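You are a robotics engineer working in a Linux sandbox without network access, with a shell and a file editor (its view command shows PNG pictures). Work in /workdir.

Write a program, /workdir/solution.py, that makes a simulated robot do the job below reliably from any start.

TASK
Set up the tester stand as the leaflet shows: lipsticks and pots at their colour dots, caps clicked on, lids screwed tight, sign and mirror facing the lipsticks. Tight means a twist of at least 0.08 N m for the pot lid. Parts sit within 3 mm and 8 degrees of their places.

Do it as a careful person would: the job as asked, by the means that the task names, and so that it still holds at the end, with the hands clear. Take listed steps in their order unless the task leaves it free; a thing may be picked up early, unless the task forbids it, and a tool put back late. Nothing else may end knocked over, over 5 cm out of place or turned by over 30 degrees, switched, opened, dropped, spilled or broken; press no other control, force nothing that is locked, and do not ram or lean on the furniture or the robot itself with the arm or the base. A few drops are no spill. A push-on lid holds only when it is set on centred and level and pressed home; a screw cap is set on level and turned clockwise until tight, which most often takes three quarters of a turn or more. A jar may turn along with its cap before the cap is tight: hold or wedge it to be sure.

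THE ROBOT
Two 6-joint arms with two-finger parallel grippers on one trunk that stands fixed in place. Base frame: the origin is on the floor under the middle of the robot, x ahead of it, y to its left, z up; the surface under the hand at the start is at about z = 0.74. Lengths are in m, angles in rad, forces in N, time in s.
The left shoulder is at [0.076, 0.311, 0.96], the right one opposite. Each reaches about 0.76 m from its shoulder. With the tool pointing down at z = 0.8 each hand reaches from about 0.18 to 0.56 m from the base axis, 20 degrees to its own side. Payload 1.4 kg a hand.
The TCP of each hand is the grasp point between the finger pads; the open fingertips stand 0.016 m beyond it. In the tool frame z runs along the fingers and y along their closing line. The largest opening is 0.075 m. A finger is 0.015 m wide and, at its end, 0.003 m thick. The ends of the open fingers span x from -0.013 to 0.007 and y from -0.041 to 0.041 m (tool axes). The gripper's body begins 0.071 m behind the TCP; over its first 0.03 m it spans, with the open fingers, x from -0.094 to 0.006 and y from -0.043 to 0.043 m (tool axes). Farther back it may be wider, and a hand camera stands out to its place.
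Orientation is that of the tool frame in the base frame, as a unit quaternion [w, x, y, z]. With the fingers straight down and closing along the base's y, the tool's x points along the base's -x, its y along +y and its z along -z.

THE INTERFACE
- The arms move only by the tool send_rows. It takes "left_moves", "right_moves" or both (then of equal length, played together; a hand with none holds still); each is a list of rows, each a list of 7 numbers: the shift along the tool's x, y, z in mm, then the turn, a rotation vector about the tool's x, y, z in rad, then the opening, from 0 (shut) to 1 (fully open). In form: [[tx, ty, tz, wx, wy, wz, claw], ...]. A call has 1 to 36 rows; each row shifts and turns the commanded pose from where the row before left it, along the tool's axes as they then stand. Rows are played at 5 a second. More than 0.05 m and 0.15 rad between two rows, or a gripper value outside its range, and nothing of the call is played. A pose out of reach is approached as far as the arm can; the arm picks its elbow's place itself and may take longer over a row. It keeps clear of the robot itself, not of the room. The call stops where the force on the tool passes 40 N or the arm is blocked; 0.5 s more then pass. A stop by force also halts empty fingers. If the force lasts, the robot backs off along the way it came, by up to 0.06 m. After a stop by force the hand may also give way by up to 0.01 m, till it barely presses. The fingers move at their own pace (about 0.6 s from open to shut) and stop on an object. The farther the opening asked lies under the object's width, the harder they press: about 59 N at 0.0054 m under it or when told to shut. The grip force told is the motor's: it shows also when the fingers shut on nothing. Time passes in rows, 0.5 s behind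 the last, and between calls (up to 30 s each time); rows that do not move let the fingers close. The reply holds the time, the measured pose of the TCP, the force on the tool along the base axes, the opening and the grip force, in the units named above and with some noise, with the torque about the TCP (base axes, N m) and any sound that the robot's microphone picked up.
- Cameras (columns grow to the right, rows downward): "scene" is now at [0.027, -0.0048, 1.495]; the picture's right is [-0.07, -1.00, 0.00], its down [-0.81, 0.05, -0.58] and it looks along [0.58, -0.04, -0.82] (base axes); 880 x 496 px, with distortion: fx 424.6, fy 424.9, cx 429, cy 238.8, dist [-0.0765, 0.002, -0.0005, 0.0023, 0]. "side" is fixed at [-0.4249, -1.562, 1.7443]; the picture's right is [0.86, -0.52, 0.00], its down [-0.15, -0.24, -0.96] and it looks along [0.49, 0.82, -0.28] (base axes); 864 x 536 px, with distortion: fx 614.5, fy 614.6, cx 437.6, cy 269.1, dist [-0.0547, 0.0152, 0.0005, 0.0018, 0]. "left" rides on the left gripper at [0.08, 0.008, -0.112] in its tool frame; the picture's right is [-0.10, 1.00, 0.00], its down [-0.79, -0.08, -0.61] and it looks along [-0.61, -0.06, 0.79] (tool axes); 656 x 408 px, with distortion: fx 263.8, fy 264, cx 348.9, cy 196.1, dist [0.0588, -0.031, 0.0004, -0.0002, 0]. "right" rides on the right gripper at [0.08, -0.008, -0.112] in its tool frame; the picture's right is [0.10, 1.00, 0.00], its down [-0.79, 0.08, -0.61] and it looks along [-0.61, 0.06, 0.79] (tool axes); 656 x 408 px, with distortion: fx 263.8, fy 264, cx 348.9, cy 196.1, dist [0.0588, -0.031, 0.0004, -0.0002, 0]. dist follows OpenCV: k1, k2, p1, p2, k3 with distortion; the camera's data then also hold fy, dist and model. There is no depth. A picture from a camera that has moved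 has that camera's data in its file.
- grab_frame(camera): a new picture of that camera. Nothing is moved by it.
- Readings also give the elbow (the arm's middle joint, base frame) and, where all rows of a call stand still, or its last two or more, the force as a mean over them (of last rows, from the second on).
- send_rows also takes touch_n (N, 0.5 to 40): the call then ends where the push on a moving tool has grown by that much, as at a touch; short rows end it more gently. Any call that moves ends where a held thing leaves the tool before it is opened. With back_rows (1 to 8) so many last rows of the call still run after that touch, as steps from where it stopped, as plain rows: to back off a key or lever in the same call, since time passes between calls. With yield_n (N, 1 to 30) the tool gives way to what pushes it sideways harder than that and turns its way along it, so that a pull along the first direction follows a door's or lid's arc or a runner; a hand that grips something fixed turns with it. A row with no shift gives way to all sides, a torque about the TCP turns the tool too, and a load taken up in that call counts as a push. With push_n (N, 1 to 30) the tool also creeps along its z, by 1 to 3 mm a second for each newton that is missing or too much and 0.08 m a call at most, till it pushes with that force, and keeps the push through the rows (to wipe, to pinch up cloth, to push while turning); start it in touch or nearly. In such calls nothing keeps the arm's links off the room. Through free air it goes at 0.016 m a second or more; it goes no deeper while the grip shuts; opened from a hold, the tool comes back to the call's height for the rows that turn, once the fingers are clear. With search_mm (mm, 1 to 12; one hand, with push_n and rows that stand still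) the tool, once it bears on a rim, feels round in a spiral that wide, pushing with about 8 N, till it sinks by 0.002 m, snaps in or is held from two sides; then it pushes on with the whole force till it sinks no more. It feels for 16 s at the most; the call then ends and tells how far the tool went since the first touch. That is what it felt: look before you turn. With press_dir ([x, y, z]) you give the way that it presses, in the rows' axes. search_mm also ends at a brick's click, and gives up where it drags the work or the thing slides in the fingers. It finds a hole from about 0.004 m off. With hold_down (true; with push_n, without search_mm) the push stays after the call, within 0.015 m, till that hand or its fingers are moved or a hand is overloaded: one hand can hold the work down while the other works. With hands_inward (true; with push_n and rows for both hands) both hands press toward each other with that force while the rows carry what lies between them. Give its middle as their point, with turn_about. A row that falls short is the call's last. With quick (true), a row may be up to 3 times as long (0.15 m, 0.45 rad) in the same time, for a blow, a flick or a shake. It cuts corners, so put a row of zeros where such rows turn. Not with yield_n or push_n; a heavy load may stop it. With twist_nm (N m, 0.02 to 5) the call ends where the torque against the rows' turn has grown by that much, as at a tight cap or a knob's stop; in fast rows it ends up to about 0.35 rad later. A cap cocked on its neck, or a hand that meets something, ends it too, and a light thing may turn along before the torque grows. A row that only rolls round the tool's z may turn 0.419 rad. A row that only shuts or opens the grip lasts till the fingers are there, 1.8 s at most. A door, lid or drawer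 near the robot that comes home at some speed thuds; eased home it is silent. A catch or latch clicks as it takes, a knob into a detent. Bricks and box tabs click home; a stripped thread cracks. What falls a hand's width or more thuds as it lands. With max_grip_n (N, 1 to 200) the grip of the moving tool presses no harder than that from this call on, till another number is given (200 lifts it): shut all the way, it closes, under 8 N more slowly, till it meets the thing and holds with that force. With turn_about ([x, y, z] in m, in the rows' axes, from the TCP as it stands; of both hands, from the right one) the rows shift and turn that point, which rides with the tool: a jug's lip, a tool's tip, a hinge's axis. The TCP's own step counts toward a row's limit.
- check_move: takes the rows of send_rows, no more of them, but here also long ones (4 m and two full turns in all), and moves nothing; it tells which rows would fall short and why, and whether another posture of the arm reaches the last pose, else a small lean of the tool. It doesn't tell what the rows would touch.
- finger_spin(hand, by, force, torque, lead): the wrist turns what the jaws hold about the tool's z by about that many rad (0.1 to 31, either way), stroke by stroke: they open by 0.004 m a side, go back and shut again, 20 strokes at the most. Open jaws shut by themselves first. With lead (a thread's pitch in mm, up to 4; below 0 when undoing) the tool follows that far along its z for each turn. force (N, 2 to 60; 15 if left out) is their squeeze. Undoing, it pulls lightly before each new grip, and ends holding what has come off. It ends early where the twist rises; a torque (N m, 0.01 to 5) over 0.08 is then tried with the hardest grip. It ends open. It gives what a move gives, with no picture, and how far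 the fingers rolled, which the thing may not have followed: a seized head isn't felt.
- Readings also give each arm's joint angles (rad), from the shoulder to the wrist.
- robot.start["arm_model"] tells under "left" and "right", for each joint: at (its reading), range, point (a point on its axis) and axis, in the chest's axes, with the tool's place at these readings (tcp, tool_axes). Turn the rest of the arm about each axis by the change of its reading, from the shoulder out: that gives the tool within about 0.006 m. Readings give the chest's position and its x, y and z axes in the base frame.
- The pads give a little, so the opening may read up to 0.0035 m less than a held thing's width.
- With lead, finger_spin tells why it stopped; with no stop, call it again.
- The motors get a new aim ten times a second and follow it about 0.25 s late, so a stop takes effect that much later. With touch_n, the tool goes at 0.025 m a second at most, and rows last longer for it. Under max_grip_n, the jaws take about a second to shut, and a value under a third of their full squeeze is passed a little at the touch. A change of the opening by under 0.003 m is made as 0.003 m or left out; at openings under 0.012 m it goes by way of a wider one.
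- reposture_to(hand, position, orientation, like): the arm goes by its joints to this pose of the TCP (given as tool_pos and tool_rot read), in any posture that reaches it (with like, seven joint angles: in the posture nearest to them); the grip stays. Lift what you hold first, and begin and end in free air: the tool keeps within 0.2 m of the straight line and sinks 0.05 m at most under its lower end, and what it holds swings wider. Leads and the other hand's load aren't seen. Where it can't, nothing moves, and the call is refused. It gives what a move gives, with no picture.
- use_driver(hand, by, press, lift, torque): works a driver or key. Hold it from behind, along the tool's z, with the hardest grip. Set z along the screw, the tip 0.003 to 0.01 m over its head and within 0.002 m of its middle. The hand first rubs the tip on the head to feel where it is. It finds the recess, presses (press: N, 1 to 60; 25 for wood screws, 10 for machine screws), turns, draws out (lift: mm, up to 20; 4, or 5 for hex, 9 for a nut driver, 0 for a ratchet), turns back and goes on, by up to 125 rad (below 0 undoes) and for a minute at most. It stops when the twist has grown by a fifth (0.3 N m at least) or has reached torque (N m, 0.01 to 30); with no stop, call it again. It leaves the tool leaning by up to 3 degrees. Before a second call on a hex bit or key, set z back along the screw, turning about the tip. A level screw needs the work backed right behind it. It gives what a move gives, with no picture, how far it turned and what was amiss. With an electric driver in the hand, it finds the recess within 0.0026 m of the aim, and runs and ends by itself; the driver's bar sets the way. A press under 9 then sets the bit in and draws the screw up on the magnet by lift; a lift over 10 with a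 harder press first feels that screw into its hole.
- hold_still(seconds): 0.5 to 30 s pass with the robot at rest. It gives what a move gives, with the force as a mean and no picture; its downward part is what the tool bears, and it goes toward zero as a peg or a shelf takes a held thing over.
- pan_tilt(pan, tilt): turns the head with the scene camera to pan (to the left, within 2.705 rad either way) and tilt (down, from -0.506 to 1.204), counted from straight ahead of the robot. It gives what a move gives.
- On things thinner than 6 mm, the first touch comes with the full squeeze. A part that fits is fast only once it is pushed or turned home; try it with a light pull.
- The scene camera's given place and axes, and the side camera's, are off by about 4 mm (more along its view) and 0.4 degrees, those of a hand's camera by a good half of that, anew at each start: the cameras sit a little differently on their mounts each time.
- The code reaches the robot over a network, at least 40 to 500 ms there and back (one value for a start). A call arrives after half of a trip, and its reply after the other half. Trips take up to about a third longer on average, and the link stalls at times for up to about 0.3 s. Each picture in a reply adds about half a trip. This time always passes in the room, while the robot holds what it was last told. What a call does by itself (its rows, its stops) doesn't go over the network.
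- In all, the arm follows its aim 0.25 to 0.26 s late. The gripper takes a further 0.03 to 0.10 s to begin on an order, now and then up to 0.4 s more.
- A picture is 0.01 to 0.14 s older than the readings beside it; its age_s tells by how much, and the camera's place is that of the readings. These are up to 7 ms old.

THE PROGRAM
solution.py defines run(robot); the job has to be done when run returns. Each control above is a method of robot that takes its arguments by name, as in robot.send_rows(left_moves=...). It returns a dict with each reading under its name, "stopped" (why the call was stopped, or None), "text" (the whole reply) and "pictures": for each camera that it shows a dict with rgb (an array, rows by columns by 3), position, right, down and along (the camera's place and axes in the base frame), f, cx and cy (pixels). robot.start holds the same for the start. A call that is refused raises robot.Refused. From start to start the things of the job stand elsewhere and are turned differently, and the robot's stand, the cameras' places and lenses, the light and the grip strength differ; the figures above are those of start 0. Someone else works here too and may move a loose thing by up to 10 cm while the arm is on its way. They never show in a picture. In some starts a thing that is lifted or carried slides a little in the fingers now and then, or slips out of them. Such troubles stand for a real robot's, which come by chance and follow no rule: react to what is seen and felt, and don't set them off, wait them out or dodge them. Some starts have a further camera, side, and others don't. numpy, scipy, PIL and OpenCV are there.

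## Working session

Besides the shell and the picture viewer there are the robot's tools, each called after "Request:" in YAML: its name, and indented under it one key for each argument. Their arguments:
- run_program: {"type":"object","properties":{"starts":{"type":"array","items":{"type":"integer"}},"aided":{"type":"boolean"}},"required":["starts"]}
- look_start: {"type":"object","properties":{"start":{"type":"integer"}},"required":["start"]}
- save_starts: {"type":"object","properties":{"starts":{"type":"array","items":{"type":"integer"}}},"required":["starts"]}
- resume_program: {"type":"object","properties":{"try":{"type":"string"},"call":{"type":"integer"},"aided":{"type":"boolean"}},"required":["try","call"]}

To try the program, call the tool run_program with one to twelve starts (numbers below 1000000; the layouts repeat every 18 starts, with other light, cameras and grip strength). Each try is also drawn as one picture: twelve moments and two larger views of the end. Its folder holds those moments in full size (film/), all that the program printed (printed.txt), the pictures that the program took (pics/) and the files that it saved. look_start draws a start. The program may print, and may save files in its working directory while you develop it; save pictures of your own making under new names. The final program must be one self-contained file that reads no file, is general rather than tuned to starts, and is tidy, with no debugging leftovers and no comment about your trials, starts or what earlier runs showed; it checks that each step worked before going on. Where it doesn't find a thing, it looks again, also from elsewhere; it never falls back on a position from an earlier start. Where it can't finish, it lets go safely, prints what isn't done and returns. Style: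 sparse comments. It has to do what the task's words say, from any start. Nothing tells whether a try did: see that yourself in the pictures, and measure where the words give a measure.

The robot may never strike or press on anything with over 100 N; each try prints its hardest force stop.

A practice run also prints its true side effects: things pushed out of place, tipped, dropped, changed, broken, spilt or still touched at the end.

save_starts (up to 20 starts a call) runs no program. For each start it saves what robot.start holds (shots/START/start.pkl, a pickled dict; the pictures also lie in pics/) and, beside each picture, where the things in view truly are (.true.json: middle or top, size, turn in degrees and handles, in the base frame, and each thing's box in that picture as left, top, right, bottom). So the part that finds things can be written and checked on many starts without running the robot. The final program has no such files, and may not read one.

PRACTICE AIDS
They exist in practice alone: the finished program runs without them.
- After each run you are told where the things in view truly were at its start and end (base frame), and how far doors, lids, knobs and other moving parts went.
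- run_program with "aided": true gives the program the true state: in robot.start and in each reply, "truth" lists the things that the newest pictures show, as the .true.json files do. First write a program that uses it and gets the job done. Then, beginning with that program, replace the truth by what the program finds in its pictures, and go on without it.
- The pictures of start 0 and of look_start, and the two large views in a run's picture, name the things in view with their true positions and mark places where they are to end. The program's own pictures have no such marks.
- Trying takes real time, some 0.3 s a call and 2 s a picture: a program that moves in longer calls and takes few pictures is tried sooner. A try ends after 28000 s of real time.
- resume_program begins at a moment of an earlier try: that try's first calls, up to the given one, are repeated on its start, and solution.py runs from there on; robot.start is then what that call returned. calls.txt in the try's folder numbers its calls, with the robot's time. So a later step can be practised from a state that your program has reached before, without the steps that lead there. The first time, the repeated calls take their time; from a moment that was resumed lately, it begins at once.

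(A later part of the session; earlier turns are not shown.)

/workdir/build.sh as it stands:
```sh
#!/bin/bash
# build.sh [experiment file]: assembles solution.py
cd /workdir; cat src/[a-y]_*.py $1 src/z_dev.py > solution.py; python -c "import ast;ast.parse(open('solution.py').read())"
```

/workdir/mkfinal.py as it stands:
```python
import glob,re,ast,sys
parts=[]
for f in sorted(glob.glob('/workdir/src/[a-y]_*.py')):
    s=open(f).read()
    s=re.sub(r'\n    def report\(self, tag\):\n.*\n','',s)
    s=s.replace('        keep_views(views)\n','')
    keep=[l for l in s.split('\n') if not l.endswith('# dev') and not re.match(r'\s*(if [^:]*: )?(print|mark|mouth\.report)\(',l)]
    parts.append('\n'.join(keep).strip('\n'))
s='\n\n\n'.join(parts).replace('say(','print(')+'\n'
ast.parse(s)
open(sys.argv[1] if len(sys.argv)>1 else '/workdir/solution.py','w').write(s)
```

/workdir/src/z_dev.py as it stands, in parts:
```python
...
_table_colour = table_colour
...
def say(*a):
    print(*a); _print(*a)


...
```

Request:
resume_program:
  try: "056_start98"
  call: 950

```text
start 98: the program ran to its end; ended at 1918 s after 62 calls; force stops 0; side effects: none; picture: runs/058_start98/film.png
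truly, at the start (base frame, m): tester stand middle [0.53, -0.101, 0.76], turned 89.0 degrees; tester lipstick middle [0.552, 0.155, 0.78], turned -80.0 degrees; tester lipstick middle [0.29, 0.227, 0.774], turned -30.0 degrees; tester lipstick middle [0.498, 0.049, 0.761], turned -124.0 degrees; tester lipstick middle [0.53, 0.215, 0.78], turned -90.0 degrees; tester lipstick middle [0.503, 0.166, 0.78], turned -61.0 degrees; cream pot middle [0.475, -0.44, 0.764], turned -90.0 degrees; cream pot middle [0.474, -0.291, 0.764], turned 33.0 degrees; cream pot middle [0.462, -0.356, 0.764], turned -106.0 degrees; swab cup middle [0.742, -0.342, 0.757], turned 92.0 degrees; tester sign middle [0.655, 0.19, 0.796], turned -90.0 degrees; tester mirror middle [0.655, -0.415, 0.796], turned -90.0 degrees; lipstick cap middle [0.59, 0.27, 0.767], turned 0.0 degrees; lipstick cap middle [0.599, 0.23, 0.756], turned -53.0 degrees; lipstick cap middle [0.59, 0.165, 0.767], turned 0.0 degrees; lipstick cap middle [0.608, 0.059, 0.75], turned -64.0 degrees
truly, at the end (base frame, m): tester stand middle [0.337, -0.033, 0.76], turned -90.0 degrees; tester lipstick middle [0.29, 0.068, 0.784], turned -150.0 degrees; tester lipstick middle [0.288, 0.017, 0.784], turned -40.0 degrees; tester lipstick middle [0.288, -0.032, 0.784], turned -121.0 degrees; tester lipstick middle [0.288, -0.082, 0.784], turned -159.0 degrees; tester lipstick middle [0.288, -0.133, 0.784], turned -132.0 degrees; cream pot middle [0.345, 0.065, 0.778], turned -92.0 degrees; cream pot middle [0.345, 0.001, 0.778], turned 87.0 degrees; cream pot middle [0.345, -0.063, 0.778], turned -93.0 degrees; swab cup middle [0.345, -0.131, 0.794], turned 112.0 degrees; tester sign middle [0.655, 0.19, 0.796], turned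 -90.0 degrees; tester mirror middle [0.399, -0.017, 0.81], turned -91.0 degrees; lipstick cap middle [0.59, 0.27, 0.767], turned 0.0 degrees; lipstick cap middle [0.599, 0.23, 0.756], turned -53.0 degrees; lipstick cap middle [0.59, 0.165, 0.767], turned 0.0 degrees; lipstick cap middle [0.608, 0.059, 0.75], turned -64.0 degrees
['cap not in place', 'cap not in place', 'cap not in place', 'cap not in place', 'cap not in place', 'mirror not in place', 'sign not in place']
```

```bash
cd /workdir && cat > exp/e65.py <<'E'


class Tinted:
    def __init__(s, robot):
        s.robot, s.Refused = robot, robot.Refused
        w = _table_colour(robot, 'scene')
        import os
        k = int(os.getcwd().rstrip('/').split('start')[-1]) % 3 if os.getcwd().split('start')[-1].isdigit() else int(w.sum()) % 3
        s.gain = np.array([1, 1, 1] if w[2] < 0.45 * w[0] else [(1.14, 0.78, 0.62), (0.75, 0.97, 1.3), (0.8, 1.08, 0.75)][k])
        say('cast', s.gain)
        s.start = s.tint(robot.start)
    def tint(s, r):
        return {**r, 'pictures': {c: {**p, 'rgb': np.clip(p['rgb'] * s.gain + 0.5, 0, 255).astype(np.uint8)} for c, p in (r.get('pictures') or {}).items()}}
    def __getattr__(s, name):
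        f = getattr(s.robot, name)
        return (lambda **k: s.tint(f(**k))) if name == 'grab_frame' else f


_plain = run


def run(robot):
    _plain(Tinted(robot))
E
./build.sh exp/e65.py
```

```text
(no output)
```

Request:
run_program:
  starts: [91,102,103,104,105,106]

```text
start 91: the program ran to its end; ended at 1829 s after 951 calls; force stops 0; side effects: none; picture: runs/059_start91/film.png
truly, at the start (base frame, m): tester stand middle [0.528, -0.136, 0.76], turned -165.0 degrees; tester lipstick middle [0.53, 0.165, 0.78], turned -90.0 degrees; tester lipstick middle [0.448, 0.29, 0.78], turned 177.0 degrees; tester lipstick middle [0.47, 0.115, 0.78], turned -90.0 degrees; tester lipstick middle [0.53, 0.24, 0.78], turned 38.0 degrees; tester lipstick middle [0.468, 0.159, 0.78], turned -109.0 degrees; cream pot middle [0.475, -0.44, 0.764], turned -90.0 degrees; cream pot middle [0.466, -0.282, 0.764], turned 0.0 degrees; cream pot middle [0.487, -0.373, 0.764], turned 90.0 degrees; swab cup middle [0.602, -0.315, 0.78], turned 125.0 degrees; tester sign middle [0.655, 0.19, 0.796], turned -90.0 degrees; tester mirror middle [0.655, -0.415, 0.796], turned -90.0 degrees; lipstick cap middle [0.607, 0.277, 0.756], turned 96.0 degrees; lipstick cap middle [0.593, 0.185, 0.756], turned -36.0 degrees; lipstick cap middle [0.576, 0.143, 0.756], turned -42.0 degrees; lipstick cap middle [0.632, 0.029, 0.75], turned 101.0 degrees
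truly, at the end (base frame, m): tester stand middle [0.33, -0.044, 0.76], turned -91.0 degrees; tester lipstick middle [0.284, 0.057, 0.784], turned -161.0 degrees; tester lipstick middle [0.283, 0.008, 0.784], turned -74.0 degrees; tester lipstick middle [0.282, -0.043, 0.784], turned -81.0 degrees; tester lipstick middle [0.281, -0.092, 0.784], turned -35.0 degrees; tester lipstick middle [0.28, -0.143, 0.784], turned 100.0 degrees; cream pot middle [0.34, 0.054, 0.778], turned -3.0 degrees; cream pot middle [0.339, -0.01, 0.778], turned 87.0 degrees; cream pot middle [0.338, -0.074, 0.778], turned 87.0 degrees; swab cup middle [0.337, -0.142, 0.794], turned 174.0 degrees; tester sign middle [0.393, 0.004, 0.81], turned -91.0 degrees; tester mirror middle [0.391, -0.131, 0.81], turned -91.0 degrees; lipstick cap middle [0.282, -0.043, 0.803], turned -17.0 degrees; lipstick cap middle [0.283, 0.008, 0.803], turned -70.0 degrees; lipstick cap middle [0.28, -0.143, 0.803], turned 169.0 degrees; lipstick cap middle [0.281, -0.092, 0.803], turned -20.0 degrees
cast [1 1 1]
The tester stand is set up.

start 102: the program ran to its end; ended at 1591 s after 848 calls; force stops 0; side effects: none; picture: runs/059_start102/film.png
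truly, at the start (base frame, m): tester stand middle [0.505, -0.132, 0.76], turned -169.0 degrees; tester lipstick middle [0.53, 0.165, 0.78], turned -90.0 degrees; tester lipstick middle [0.301, 0.229, 0.774], turned 64.0 degrees; tester lipstick middle [0.471, 0.082, 0.78], turned -121.0 degrees; tester lipstick middle [0.53, 0.215, 0.78], turned -90.0 degrees; tester lipstick middle [0.462, 0.166, 0.78], turned -163.0 degrees; cream pot middle [0.475, -0.44, 0.764], turned -90.0 degrees; cream pot middle [0.48, -0.289, 0.764], turned 144.0 degrees; cream pot middle [0.471, -0.387, 0.764], turned -84.0 degrees; swab cup middle [0.657, -0.306, 0.78], turned -140.0 degrees; tester sign middle [0.655, 0.19, 0.796], turned -90.0 degrees; tester mirror middle [0.655, -0.415, 0.796], turned -90.0 degrees; lipstick cap middle [0.577, 0.269, 0.756], turned -163.0 degrees; lipstick cap middle [0.59, 0.22, 0.767], turned 0.0 degrees; lipstick cap middle [0.59, 0.165, 0.767], turned 0.0 degrees; lipstick cap middle [0.612, 0.128, 0.756], turned -78.0 degrees
truly, at the end (base frame, m): tester stand middle [0.336, -0.04, 0.76], turned -90.0 degrees; tester lipstick middle [0.288, 0.06, 0.784], turned -139.0 degrees; tester lipstick middle [0.289, 0.01, 0.784], turned 36.0 degrees; tester lipstick middle [0.289, -0.04, 0.784], turned -168.0 degrees; tester lipstick middle [0.288, -0.09, 0.784], turned -161.0 degrees; tester lipstick middle [0.288, -0.141, 0.784], turned 41.0 degrees; cream pot middle [0.344, 0.058, 0.778], turned -2.0 degrees; cream pot middle [0.344, -0.006, 0.778], turned -92.0 degrees; cream pot middle [0.344, -0.07, 0.778], turned -2.0 degrees; swab cup middle [0.345, -0.138, 0.794], turned -90.0 degrees; tester sign middle [0.398, 0.009, 0.81], turned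 -90.0 degrees; tester mirror middle [0.399, -0.126, 0.81], turned -90.0 degrees; lipstick cap middle [0.288, -0.141, 0.803], turned 69.0 degrees; lipstick cap middle [0.289, 0.01, 0.803], turned -68.0 degrees; lipstick cap middle [0.289, -0.04, 0.803], turned -68.0 degrees; lipstick cap middle [0.288, -0.09, 0.803], turned -16.0 degrees
cast [1.14 0.78 0.62]
The tester stand is set up.

start 103: the program ran to its end; ended at 2037 s after 1127 calls; force stops 0; side effects: none; picture: runs/059_start103/film.png
truly, at the start (base frame, m): tester stand middle [0.534, -0.123, 0.76], turned -167.0 degrees; tester lipstick middle [0.53, 0.165, 0.78], turned -90.0 degrees; tester lipstick middle [0.395, 0.244, 0.749], turned 92.0 degrees; tester lipstick middle [0.462, 0.06, 0.774], turned -115.0 degrees; tester lipstick middle [0.53, 0.215, 0.78], turned -90.0 degrees; tester lipstick middle [0.392, 0.195, 0.749], turned -89.0 degrees; cream pot middle [0.495, -0.463, 0.764], turned -12.0 degrees; cream pot middle [0.476, -0.312, 0.764], turned 40.0 degrees; cream pot middle [0.502, -0.375, 0.764], turned -92.0 degrees; swab cup middle [0.633, -0.466, 0.78], turned -100.0 degrees; tester sign middle [0.655, 0.19, 0.796], turned -90.0 degrees; tester mirror middle [0.668, -0.413, 0.796], turned -90.0 degrees; lipstick cap middle [0.597, 0.277, 0.756], turned 98.0 degrees; lipstick cap middle [0.613, 0.209, 0.756], turned -177.0 degrees; lipstick cap middle [0.581, 0.171, 0.756], turned 174.0 degrees; lipstick cap middle [0.59, 0.11, 0.767], turned 0.0 degrees
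truly, at the end (base frame, m): tester stand middle [0.342, -0.032, 0.76], turned -90.0 degrees; tester lipstick middle [0.293, 0.068, 0.784], turned -141.0 degrees; tester lipstick middle [0.294, 0.018, 0.784], turned 105.0 degrees; tester lipstick middle [0.294, -0.032, 0.784], turned -164.0 degrees; tester lipstick middle [0.294, -0.083, 0.784], turned -151.0 degrees; tester lipstick middle [0.295, -0.133, 0.784], turned 5.0 degrees; cream pot middle [0.349, 0.066, 0.778], turned -92.0 degrees; cream pot middle [0.35, 0.002, 0.778], turned -2.0 degrees; cream pot middle [0.35, -0.062, 0.778], turned -90.0 degrees; swab cup middle [0.351, -0.13, 0.794], turned -30.0 degrees; tester sign middle [0.403, 0.017, 0.81], turned -90.0 degrees; tester mirror middle [0.405, -0.119, 0.81], turned -90.0 degrees; lipstick cap middle [0.295, -0.133, 0.803], turned 78.0 degrees; lipstick cap middle [0.294, -0.032, 0.803], turned -68.0 degrees; lipstick cap middle [0.294, 0.018, 0.803], turned -74.0 degrees; lipstick cap middle [0.293, 0.068, 0.803], turned 136.0 degrees
cast [0.75 0.97 1.3 ]
Setback: the yellow pot has slipped from the fingers
Setback: the yellow pot has slipped from the fingers
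The tester stand is set up.

start 104: the program ran to its end; ended at 2566 s after 1299 calls; force stops 0; side effects: none; picture: runs/059_start104/film.png
truly, at the start (base frame, m): tester stand middle [0.48, -0.145, 0.76], turned -178.0 degrees; tester lipstick middle [0.507, 0.1, 0.78], turned 91.0 degrees; tester lipstick middle [0.443, 0.261, 0.778], turned -179.0 degrees; tester lipstick middle [0.468, 0.063, 0.78], turned -90.0 degrees; tester lipstick middle [0.529, 0.163, 0.78], turned -90.0 degrees; tester lipstick middle [0.46, 0.16, 0.78], turned 68.0 degrees; cream pot middle [0.482, -0.485, 0.764], turned 37.0 degrees; cream pot middle [0.475, -0.35, 0.764], turned -90.0 degrees; cream pot middle [0.475, -0.42, 0.764], turned -90.0 degrees; swab cup middle [0.721, -0.38, 0.757], turned -90.0 degrees; tester sign middle [0.654, 0.137, 0.796], turned -90.0 degrees; tester mirror middle [0.655, -0.465, 0.796], turned -90.0 degrees; lipstick cap middle [0.613, 0.228, 0.756], turned -113.0 degrees; lipstick cap middle [0.6, 0.195, 0.756], turned 163.0 degrees; lipstick cap middle [0.606, 0.147, 0.756], turned 143.0 degrees; lipstick cap middle [0.611, -0.01, 0.75], turned 97.0 degrees
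truly, at the end (base frame, m): tester stand middle [0.336, -0.027, 0.76], turned -89.0 degrees; tester lipstick middle [0.287, 0.073, 0.784], turned 41.0 degrees; tester lipstick middle [0.287, 0.024, 0.784], turned 173.0 degrees; tester lipstick middle [0.288, -0.027, 0.784], turned -141.0 degrees; tester lipstick middle [0.289, -0.077, 0.784], turned -140.0 degrees; tester lipstick middle [0.288, -0.128, 0.784], turned -22.0 degrees; cream pot middle [0.343, 0.071, 0.778], turned -2.0 degrees; cream pot middle [0.343, 0.007, 0.778], turned -2.0 degrees; cream pot middle [0.344, -0.057, 0.778], turned -92.0 degrees; swab cup middle [0.345, -0.124, 0.794], turned -179.0 degrees; tester sign middle [0.397, 0.023, 0.81], turned -89.0 degrees; tester mirror middle [0.398, -0.112, 0.81], turned -90.0 degrees; lipstick cap middle [0.288, -0.128, 0.803], turned 56.0 degrees; lipstick cap middle [0.288, -0.027, 0.803], turned -16.0 degrees; lipstick cap middle [0.287, 0.073, 0.803], turned -83.0 degrees; lipstick cap middle [0.289, -0.077, 0.803], turned 92.0 degrees
cast [0.8  1.08 0.75]
Setback: the orange lipstick has slipped from the fingers
Setback: the cap has slipped from the fingers
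Setback: the mirror does not go in
The tester stand is set up.

start 105: the program ran to its end; ended at 2097 s after 927 calls; force stops 0; side effects: none; picture: runs/059_start105/film.png
truly, at the start (base frame, m): tester stand middle [0.512, 0.004, 0.76], turned -95.0 degrees; tester lipstick middle [0.53, 0.265, 0.78], turned -90.0 degrees; tester lipstick middle [0.28, 0.275, 0.774], turned 93.0 degrees; tester lipstick middle [0.491, 0.246, 0.78], turned -8.0 degrees; tester lipstick middle [0.53, 0.315, 0.78], turned -90.0 degrees; tester lipstick middle [0.363, 0.27, 0.774], turned -178.0 degrees; cream pot middle [0.466, -0.347, 0.764], turned -90.0 degrees; cream pot middle [0.465, -0.207, 0.764], turned -90.0 degrees; cream pot middle [0.482, -0.273, 0.764], turned 134.0 degrees; swab cup middle [0.603, -0.347, 0.78], turned 163.0 degrees; tester sign middle [0.655, 0.29, 0.796], turned -90.0 degrees; tester mirror middle [0.646, -0.321, 0.796], turned -90.0 degrees; lipstick cap middle [0.585, 0.39, 0.756], turned -139.0 degrees; lipstick cap middle [0.568, 0.299, 0.756], turned 12.0 degrees; lipstick cap middle [0.604, 0.271, 0.756], turned 168.0 degrees; lipstick cap middle [0.59, 0.21, 0.767], turned 0.0 degrees
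truly, at the end (base frame, m): tester stand middle [0.332, -0.044, 0.76], turned -89.0 degrees; tester lipstick middle [0.283, 0.056, 0.784], turned -178.0 degrees; tester lipstick middle [0.283, 0.006, 0.784], turned 62.0 degrees; tester lipstick middle [0.284, -0.045, 0.784], turned 7.0 degrees; tester lipstick middle [0.284, -0.094, 0.784], turned -158.0 degrees; tester lipstick middle [0.285, -0.144, 0.784], turned 7.0 degrees; cream pot middle [0.338, 0.054, 0.778], turned -1.0 degrees; cream pot middle [0.339, -0.01, 0.778], turned -92.0 degrees; cream pot middle [0.34, -0.073, 0.778], turned 89.0 degrees; swab cup middle [0.341, -0.141, 0.794], turned -148.0 degrees; tester sign middle [0.393, 0.006, 0.81], turned -89.0 degrees; tester mirror middle [0.395, -0.13, 0.81], turned -89.0 degrees; lipstick cap middle [0.285, -0.144, 0.803], turned 9.0 degrees; lipstick cap middle [0.284, -0.045, 0.803], turned -130.0 degrees; lipstick cap middle [0.284, -0.094, 0.803], turned -136.0 degrees; lipstick cap middle [0.283, 0.056, 0.803], turned -70.0 degrees
cast [1.14 0.78 0.62]
The tester stand is set up.

start 106: the program ran to its end; ended at 2189 s after 952 calls; force stops 0; side effects: none; picture: runs/059_start106/film.png
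truly, at the start (base frame, m): tester stand middle [0.471, -0.097, 0.76], turned 154.0 degrees; tester lipstick middle [0.529, 0.156, 0.78], turned -90.0 degrees; tester lipstick middle [0.287, 0.231, 0.774], turned -92.0 degrees; tester lipstick middle [0.463, 0.136, 0.78], turned 124.0 degrees; tester lipstick middle [0.552, 0.193, 0.78], turned -10.0 degrees; tester lipstick middle [0.469, 0.18, 0.78], turned -90.0 degrees; cream pot middle [0.475, -0.44, 0.764], turned -90.0 degrees; cream pot middle [0.475, -0.3, 0.764], turned -90.0 degrees; cream pot middle [0.462, -0.378, 0.764], turned -120.0 degrees; swab cup middle [0.721, -0.268, 0.774], turned -88.0 degrees; tester sign middle [0.654, 0.181, 0.796], turned -90.0 degrees; tester mirror middle [0.655, -0.415, 0.796], turned -90.0 degrees; lipstick cap middle [0.603, 0.279, 0.756], turned 5.0 degrees; lipstick cap middle [0.589, 0.211, 0.767], turned 0.0 degrees; lipstick cap middle [0.589, 0.156, 0.767], turned 0.0 degrees; lipstick cap middle [0.579, 0.109, 0.756], turned -164.0 degrees
truly, at the end (base frame, m): tester stand middle [0.333, -0.039, 0.76], turned -91.0 degrees; tester lipstick middle [0.287, 0.062, 0.784], turned -141.0 degrees; tester lipstick middle [0.286, 0.012, 0.784], turned -103.0 degrees; tester lipstick middle [0.286, -0.038, 0.784], turned 73.0 degrees; tester lipstick middle [0.285, -0.089, 0.784], turned 160.0 degrees; tester lipstick middle [0.283, -0.139, 0.784], turned -143.0 degrees; cream pot middle [0.343, 0.059, 0.778], turned -2.0 degrees; cream pot middle [0.342, -0.005, 0.778], turned -3.0 degrees; cream pot middle [0.341, -0.069, 0.778], turned -93.0 degrees; swab cup middle [0.341, -0.137, 0.794], turned -121.0 degrees; tester sign middle [0.396, 0.009, 0.81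], turned -91.0 degrees; tester mirror middle [0.395, -0.126, 0.81], turned -91.0 degrees; lipstick cap middle [0.283, -0.139, 0.803], turned -151.0 degrees; lipstick cap middle [0.287, 0.062, 0.803], turned -69.0 degrees; lipstick cap middle [0.286, 0.012, 0.803], turned -50.0 degrees; lipstick cap middle [0.285, -0.089, 0.803], turned -104.0 degrees
cast [0.75 0.97 1.3 ]
The tester stand is set up.
```

```bash
cd /workdir && python mkfinal.py && python lint.py solution.py; wc solution.py; grep -n "print(" solution.py; grep -n "pickle\|open(\|imwrite\|truth" solution.py | head -20; diff solution.py old/final_18of18.py | head -150
```

```text
unused var paint_table row 691
unused var paint_table row 696
unused arg start_thread _
undefined []
  2438  15843 123166 solution.py
2255:                print("Setback:", setback)
2273:                print("Setback:", setback)
2401:                print("Setback:", setback)
2418:                print("While clearing the hands:", setback)
2436:        print("Had to stop:", trouble)
2438:    print("Not done: " + "; ".join(job.undone()) if job.undone() else "The tester stand is set up.")
142c142
<         self.robot, self.name, self.wood = robot, name, table_colour(robot, name)
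---
>         self.robot, self.name = robot, name
320c320
<             view = View(self.robot.grab_frame(camera=self.name)["pictures"][self.name], self.wood)
---
>             view = View(self.robot.grab_frame(camera=self.name)["pictures"][self.name])
346,347c346,347
< def balanced(rgb, wood):
<     """The picture with its colours scaled so that the table top, roughly of the colour wood in it, looks like WOOD."""
---
> def balanced(rgb):
>     """The picture with its colours scaled so that the table top looks like WOOD."""
349,361c349,354
<     tint = pixels[:, 1:] / pixels[:, :1] * wood[0] / wood[1:]
<     top = pixels[(np.abs(tint - 1) < (0.1, 0.18)).all(1) & (pixels[:, 0] > 0.3 * wood[0])]
<     if len(top) > 200:
<         wood = np.median(top[top[:, 0] >= np.median(top[:, 0])], 0)
<     return np.clip(rgb * (WOOD / wood).astype(np.float32) + 0.5, 0, 255).astype(np.uint8)
< 
< 
< def table_colour(robot, camera):
<     """The colour that this camera gives to the bare table in front of the robot."""
<     picture = robot.start["pictures"][camera]
<     view = View(picture, WOOD)
<     points = np.array(list(itertools.product(np.arange(0.21, 0.34, 0.01), np.arange(-0.45, 0.45, 0.01), [TABLE])))
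<     return np.median(sample(picture["rgb"], view.project(points[view.sees(points)])), 0) + 1.0
---
>     green, blue = pixels[:, 1] / pixels[:, 0], pixels[:, 2] / pixels[:, 0]
>     wood = pixels[(np.abs(green - 0.84) < 0.1) & (np.abs(blue - 0.6) < 0.13) & (pixels[:, 0] > 60)]
>     if len(wood) < 200:
>         return rgb
>     bright = wood[wood[:, 0] >= np.median(wood[:, 0])]
>     return np.clip(rgb * (WOOD / np.median(bright, 0)).astype(np.float32) + 0.5, 0, 255).astype(np.uint8)
367c360
<     def __init__(self, picture, wood):
---
>     def __init__(self, picture):
373c366
<         self.rgb = balanced(picture["rgb"], wood)
---
>         self.rgb = balanced(picture["rgb"])
1437c1430
<         self.robot, self.wood = robot, table_colour(robot, "scene")
---
>         self.robot = robot
1493c1486
<         view = View(self.robot.grab_frame(camera="scene")["pictures"]["scene"], self.wood)
---
>         view = View(self.robot.grab_frame(camera="scene")["pictures"]["scene"])
1949,1950c1942
<         widest = max([grasp.width] + [across * MM for _, across in part.kind.holds])
<         if not max(grasp.width - 0.0045, 0.0015) < width < widest + (0.005 if widest > 0.04 else 0.002):
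---
>         if not max(grasp.width - 0.0045, 0.0015) < width < grasp.width + (0.005 if grasp.width > 0.04 else 0.002):
```

```bash
cd /workdir && cp solution.py old/final_v2.py && sed -n 1,130p solution.py
```

```text
"""Sets up the tester stand: pots and lids, swab cup, lipsticks and caps, mirror and sign.

The stand is drawn to where both arms reach it from above, and serves to calibrate them. Parts are found by matching
their shapes and colours in several pictures, stood up if they lie, and seated by sight and touch. Poses are 4 x 4
matrices in the base frame; lengths are in m unless they are said to be in mm.
"""
import contextlib
import copy
import functools
import itertools

import cv2
import numpy as np
from scipy.optimize import least_squares
from scipy.spatial import ConvexHull
from scipy.spatial.transform import Rotation

cv2.setNumThreads(1)

MM = 0.001
TABLE = 0.74
EX, EY, EZ = np.eye(3)


class Setback(Exception):
    """A step did not work and can be tried again."""


# ---------------------------------------------------------------- geometry

def rot(vector):
    return cv2.Rodrigues(np.asarray(vector, float))[0]


def rotvec(R):
    return Rotation.from_matrix(R).as_rotvec()


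def frame(p=(0, 0, 0), R=np.eye(3)):
    T = np.eye(4)
    T[:3, :3], T[:3, 3] = R, p
    return T


def twist(x):
    return frame(x[:3], rot(x[3:]))


def untwist(T):
    return np.r_[T[:3, 3], rotvec(T[:3, :3])]


def inv(T):
    return frame(-T[:3, 3] @ T[:3, :3], T[:3, :3].T)


def apply(T, points):
    return points @ T[:3, :3].T + T[:3, 3]


def shifted(T, by):
    return frame(T[:3, 3] + by, T[:3, :3])


def upright(x, y, z, yaw=0.0):
    return frame((x, y, z), rot(yaw * EZ))


def heading(v):
    return np.arctan2(v[1], v[0])


def wrap(angle, period=2 * np.pi):
    return (angle + period / 2) % period - period / 2


def norm(v):
    return np.linalg.norm(v, axis=-1)


def unit(v):
    return v / np.maximum(norm(v), 1e-12)[..., None]


def pointing(azimuth, tilt, roll=0.0):
    """Tool axes with the fingers leaning from straight down toward the azimuth."""
    return rot(azimuth * EZ) @ rot((np.pi - tilt) * EY) @ rot(roll * EZ)


def gauss_newton(residual, x, steps):
    for _ in range(steps):
        r = residual(x)
        J = np.stack([(residual(x + 1e-6 * e) - r) / 1e-6 for e in np.eye(len(x))], 1)
        x = x - np.linalg.lstsq(J, r, rcond=None)[0]
    return x, J


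# ---------------------------------------------------------------- arms

UPPER, FORE, ELBOW = 0.264, np.hypot(0.245, 0.06), np.arctan2(0.06, 0.245)
WRIST_TO_TCP = frame((0.1663, 0, -0.044), rot(np.pi / 2 * EY))
Q_LOW = np.array([-2.2, -1.48, 0.56, -1.49, 0.09, -2.0])
Q_HIGH = np.array([2.2, 2.0, 2.98, 1.49, 3.05, 2.0])
Q_MIDDLE = np.array([0.3, 0.65, 1.4, 0.9, 1.57, 0])
LAG = np.array([[-5.5, -26, -20, -17, -14, -14], [5.5, 20, 12, 17, 14, 14]]) * 1e-3
STIFFNESS = np.array([90, 90, 90, 10, 10, 10])
BACKLASH = np.array([3.5, 1.1, 0.3, 0.6, 1.9, 1.3]) * 1e-3
# joint offsets, joint gains, shift of the tool, lean of the shoulder, shift and turn of the camera
CALIBRATION_MEAN = np.array([0, 10, -10, 8, 0, 0, 0, 6, -1, -7, -1, 3, 2, 0, 0, 2, -15, 0, 0, 0, -2, 2, 1]) * 1e-3
CALIBRATION_SIGMA = np.array([12, 10, 18, 48, 32, 36, 4, 6, 5, 4, 5, 3, 6, 6, 2, 7, 7, 2, 3, 3, 4, 4, 4]) * 1e-3
OPEN = 0.075
FAST, SLOW, CREEP = 0.036, 0.012, 0.004


def forward(side, q):
    T = frame((0.06, -0.3 * side, 0.96), rot(side * q[0] * EZ)) @ frame(0.02 * EX, rot(q[1] * EY))
    T = T @ frame(UPPER * EZ, rot((q[2] - np.pi / 2) * EY)) @ frame((0.245, 0, 0.06), rot(q[3] * EY))
    return T @ frame(0.074 * EX, rot(side * (np.pi / 2 - q[4]) * EZ) @ rot(side * q[5] * EX)) @ WRIST_TO_TCP


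def backward(side, T):
    wrist = T @ inv(WRIST_TO_TCP)
    w = wrist[:3, 3] - (0.06, -0.3 * side, 0.96)
    azimuth = heading(w)
    R = rot(-azimuth * EZ) @ wrist[:3, :3]
    pitch, yaw = np.arctan2(-R[2, 0], R[0, 0]), np.arcsin(np.clip(R[1, 0], -1, 1))
    roll = np.arctan2(-R[1, 2], R[1, 1])
    x, z = np.hypot(w[0], w[1]) - 0.02 - 0.074 * np.cos(pitch), w[2] + 0.074 * np.sin(pitch)
    d = np.hypot(x, z)
    if not 0.08 < d < UPPER + FORE:
```

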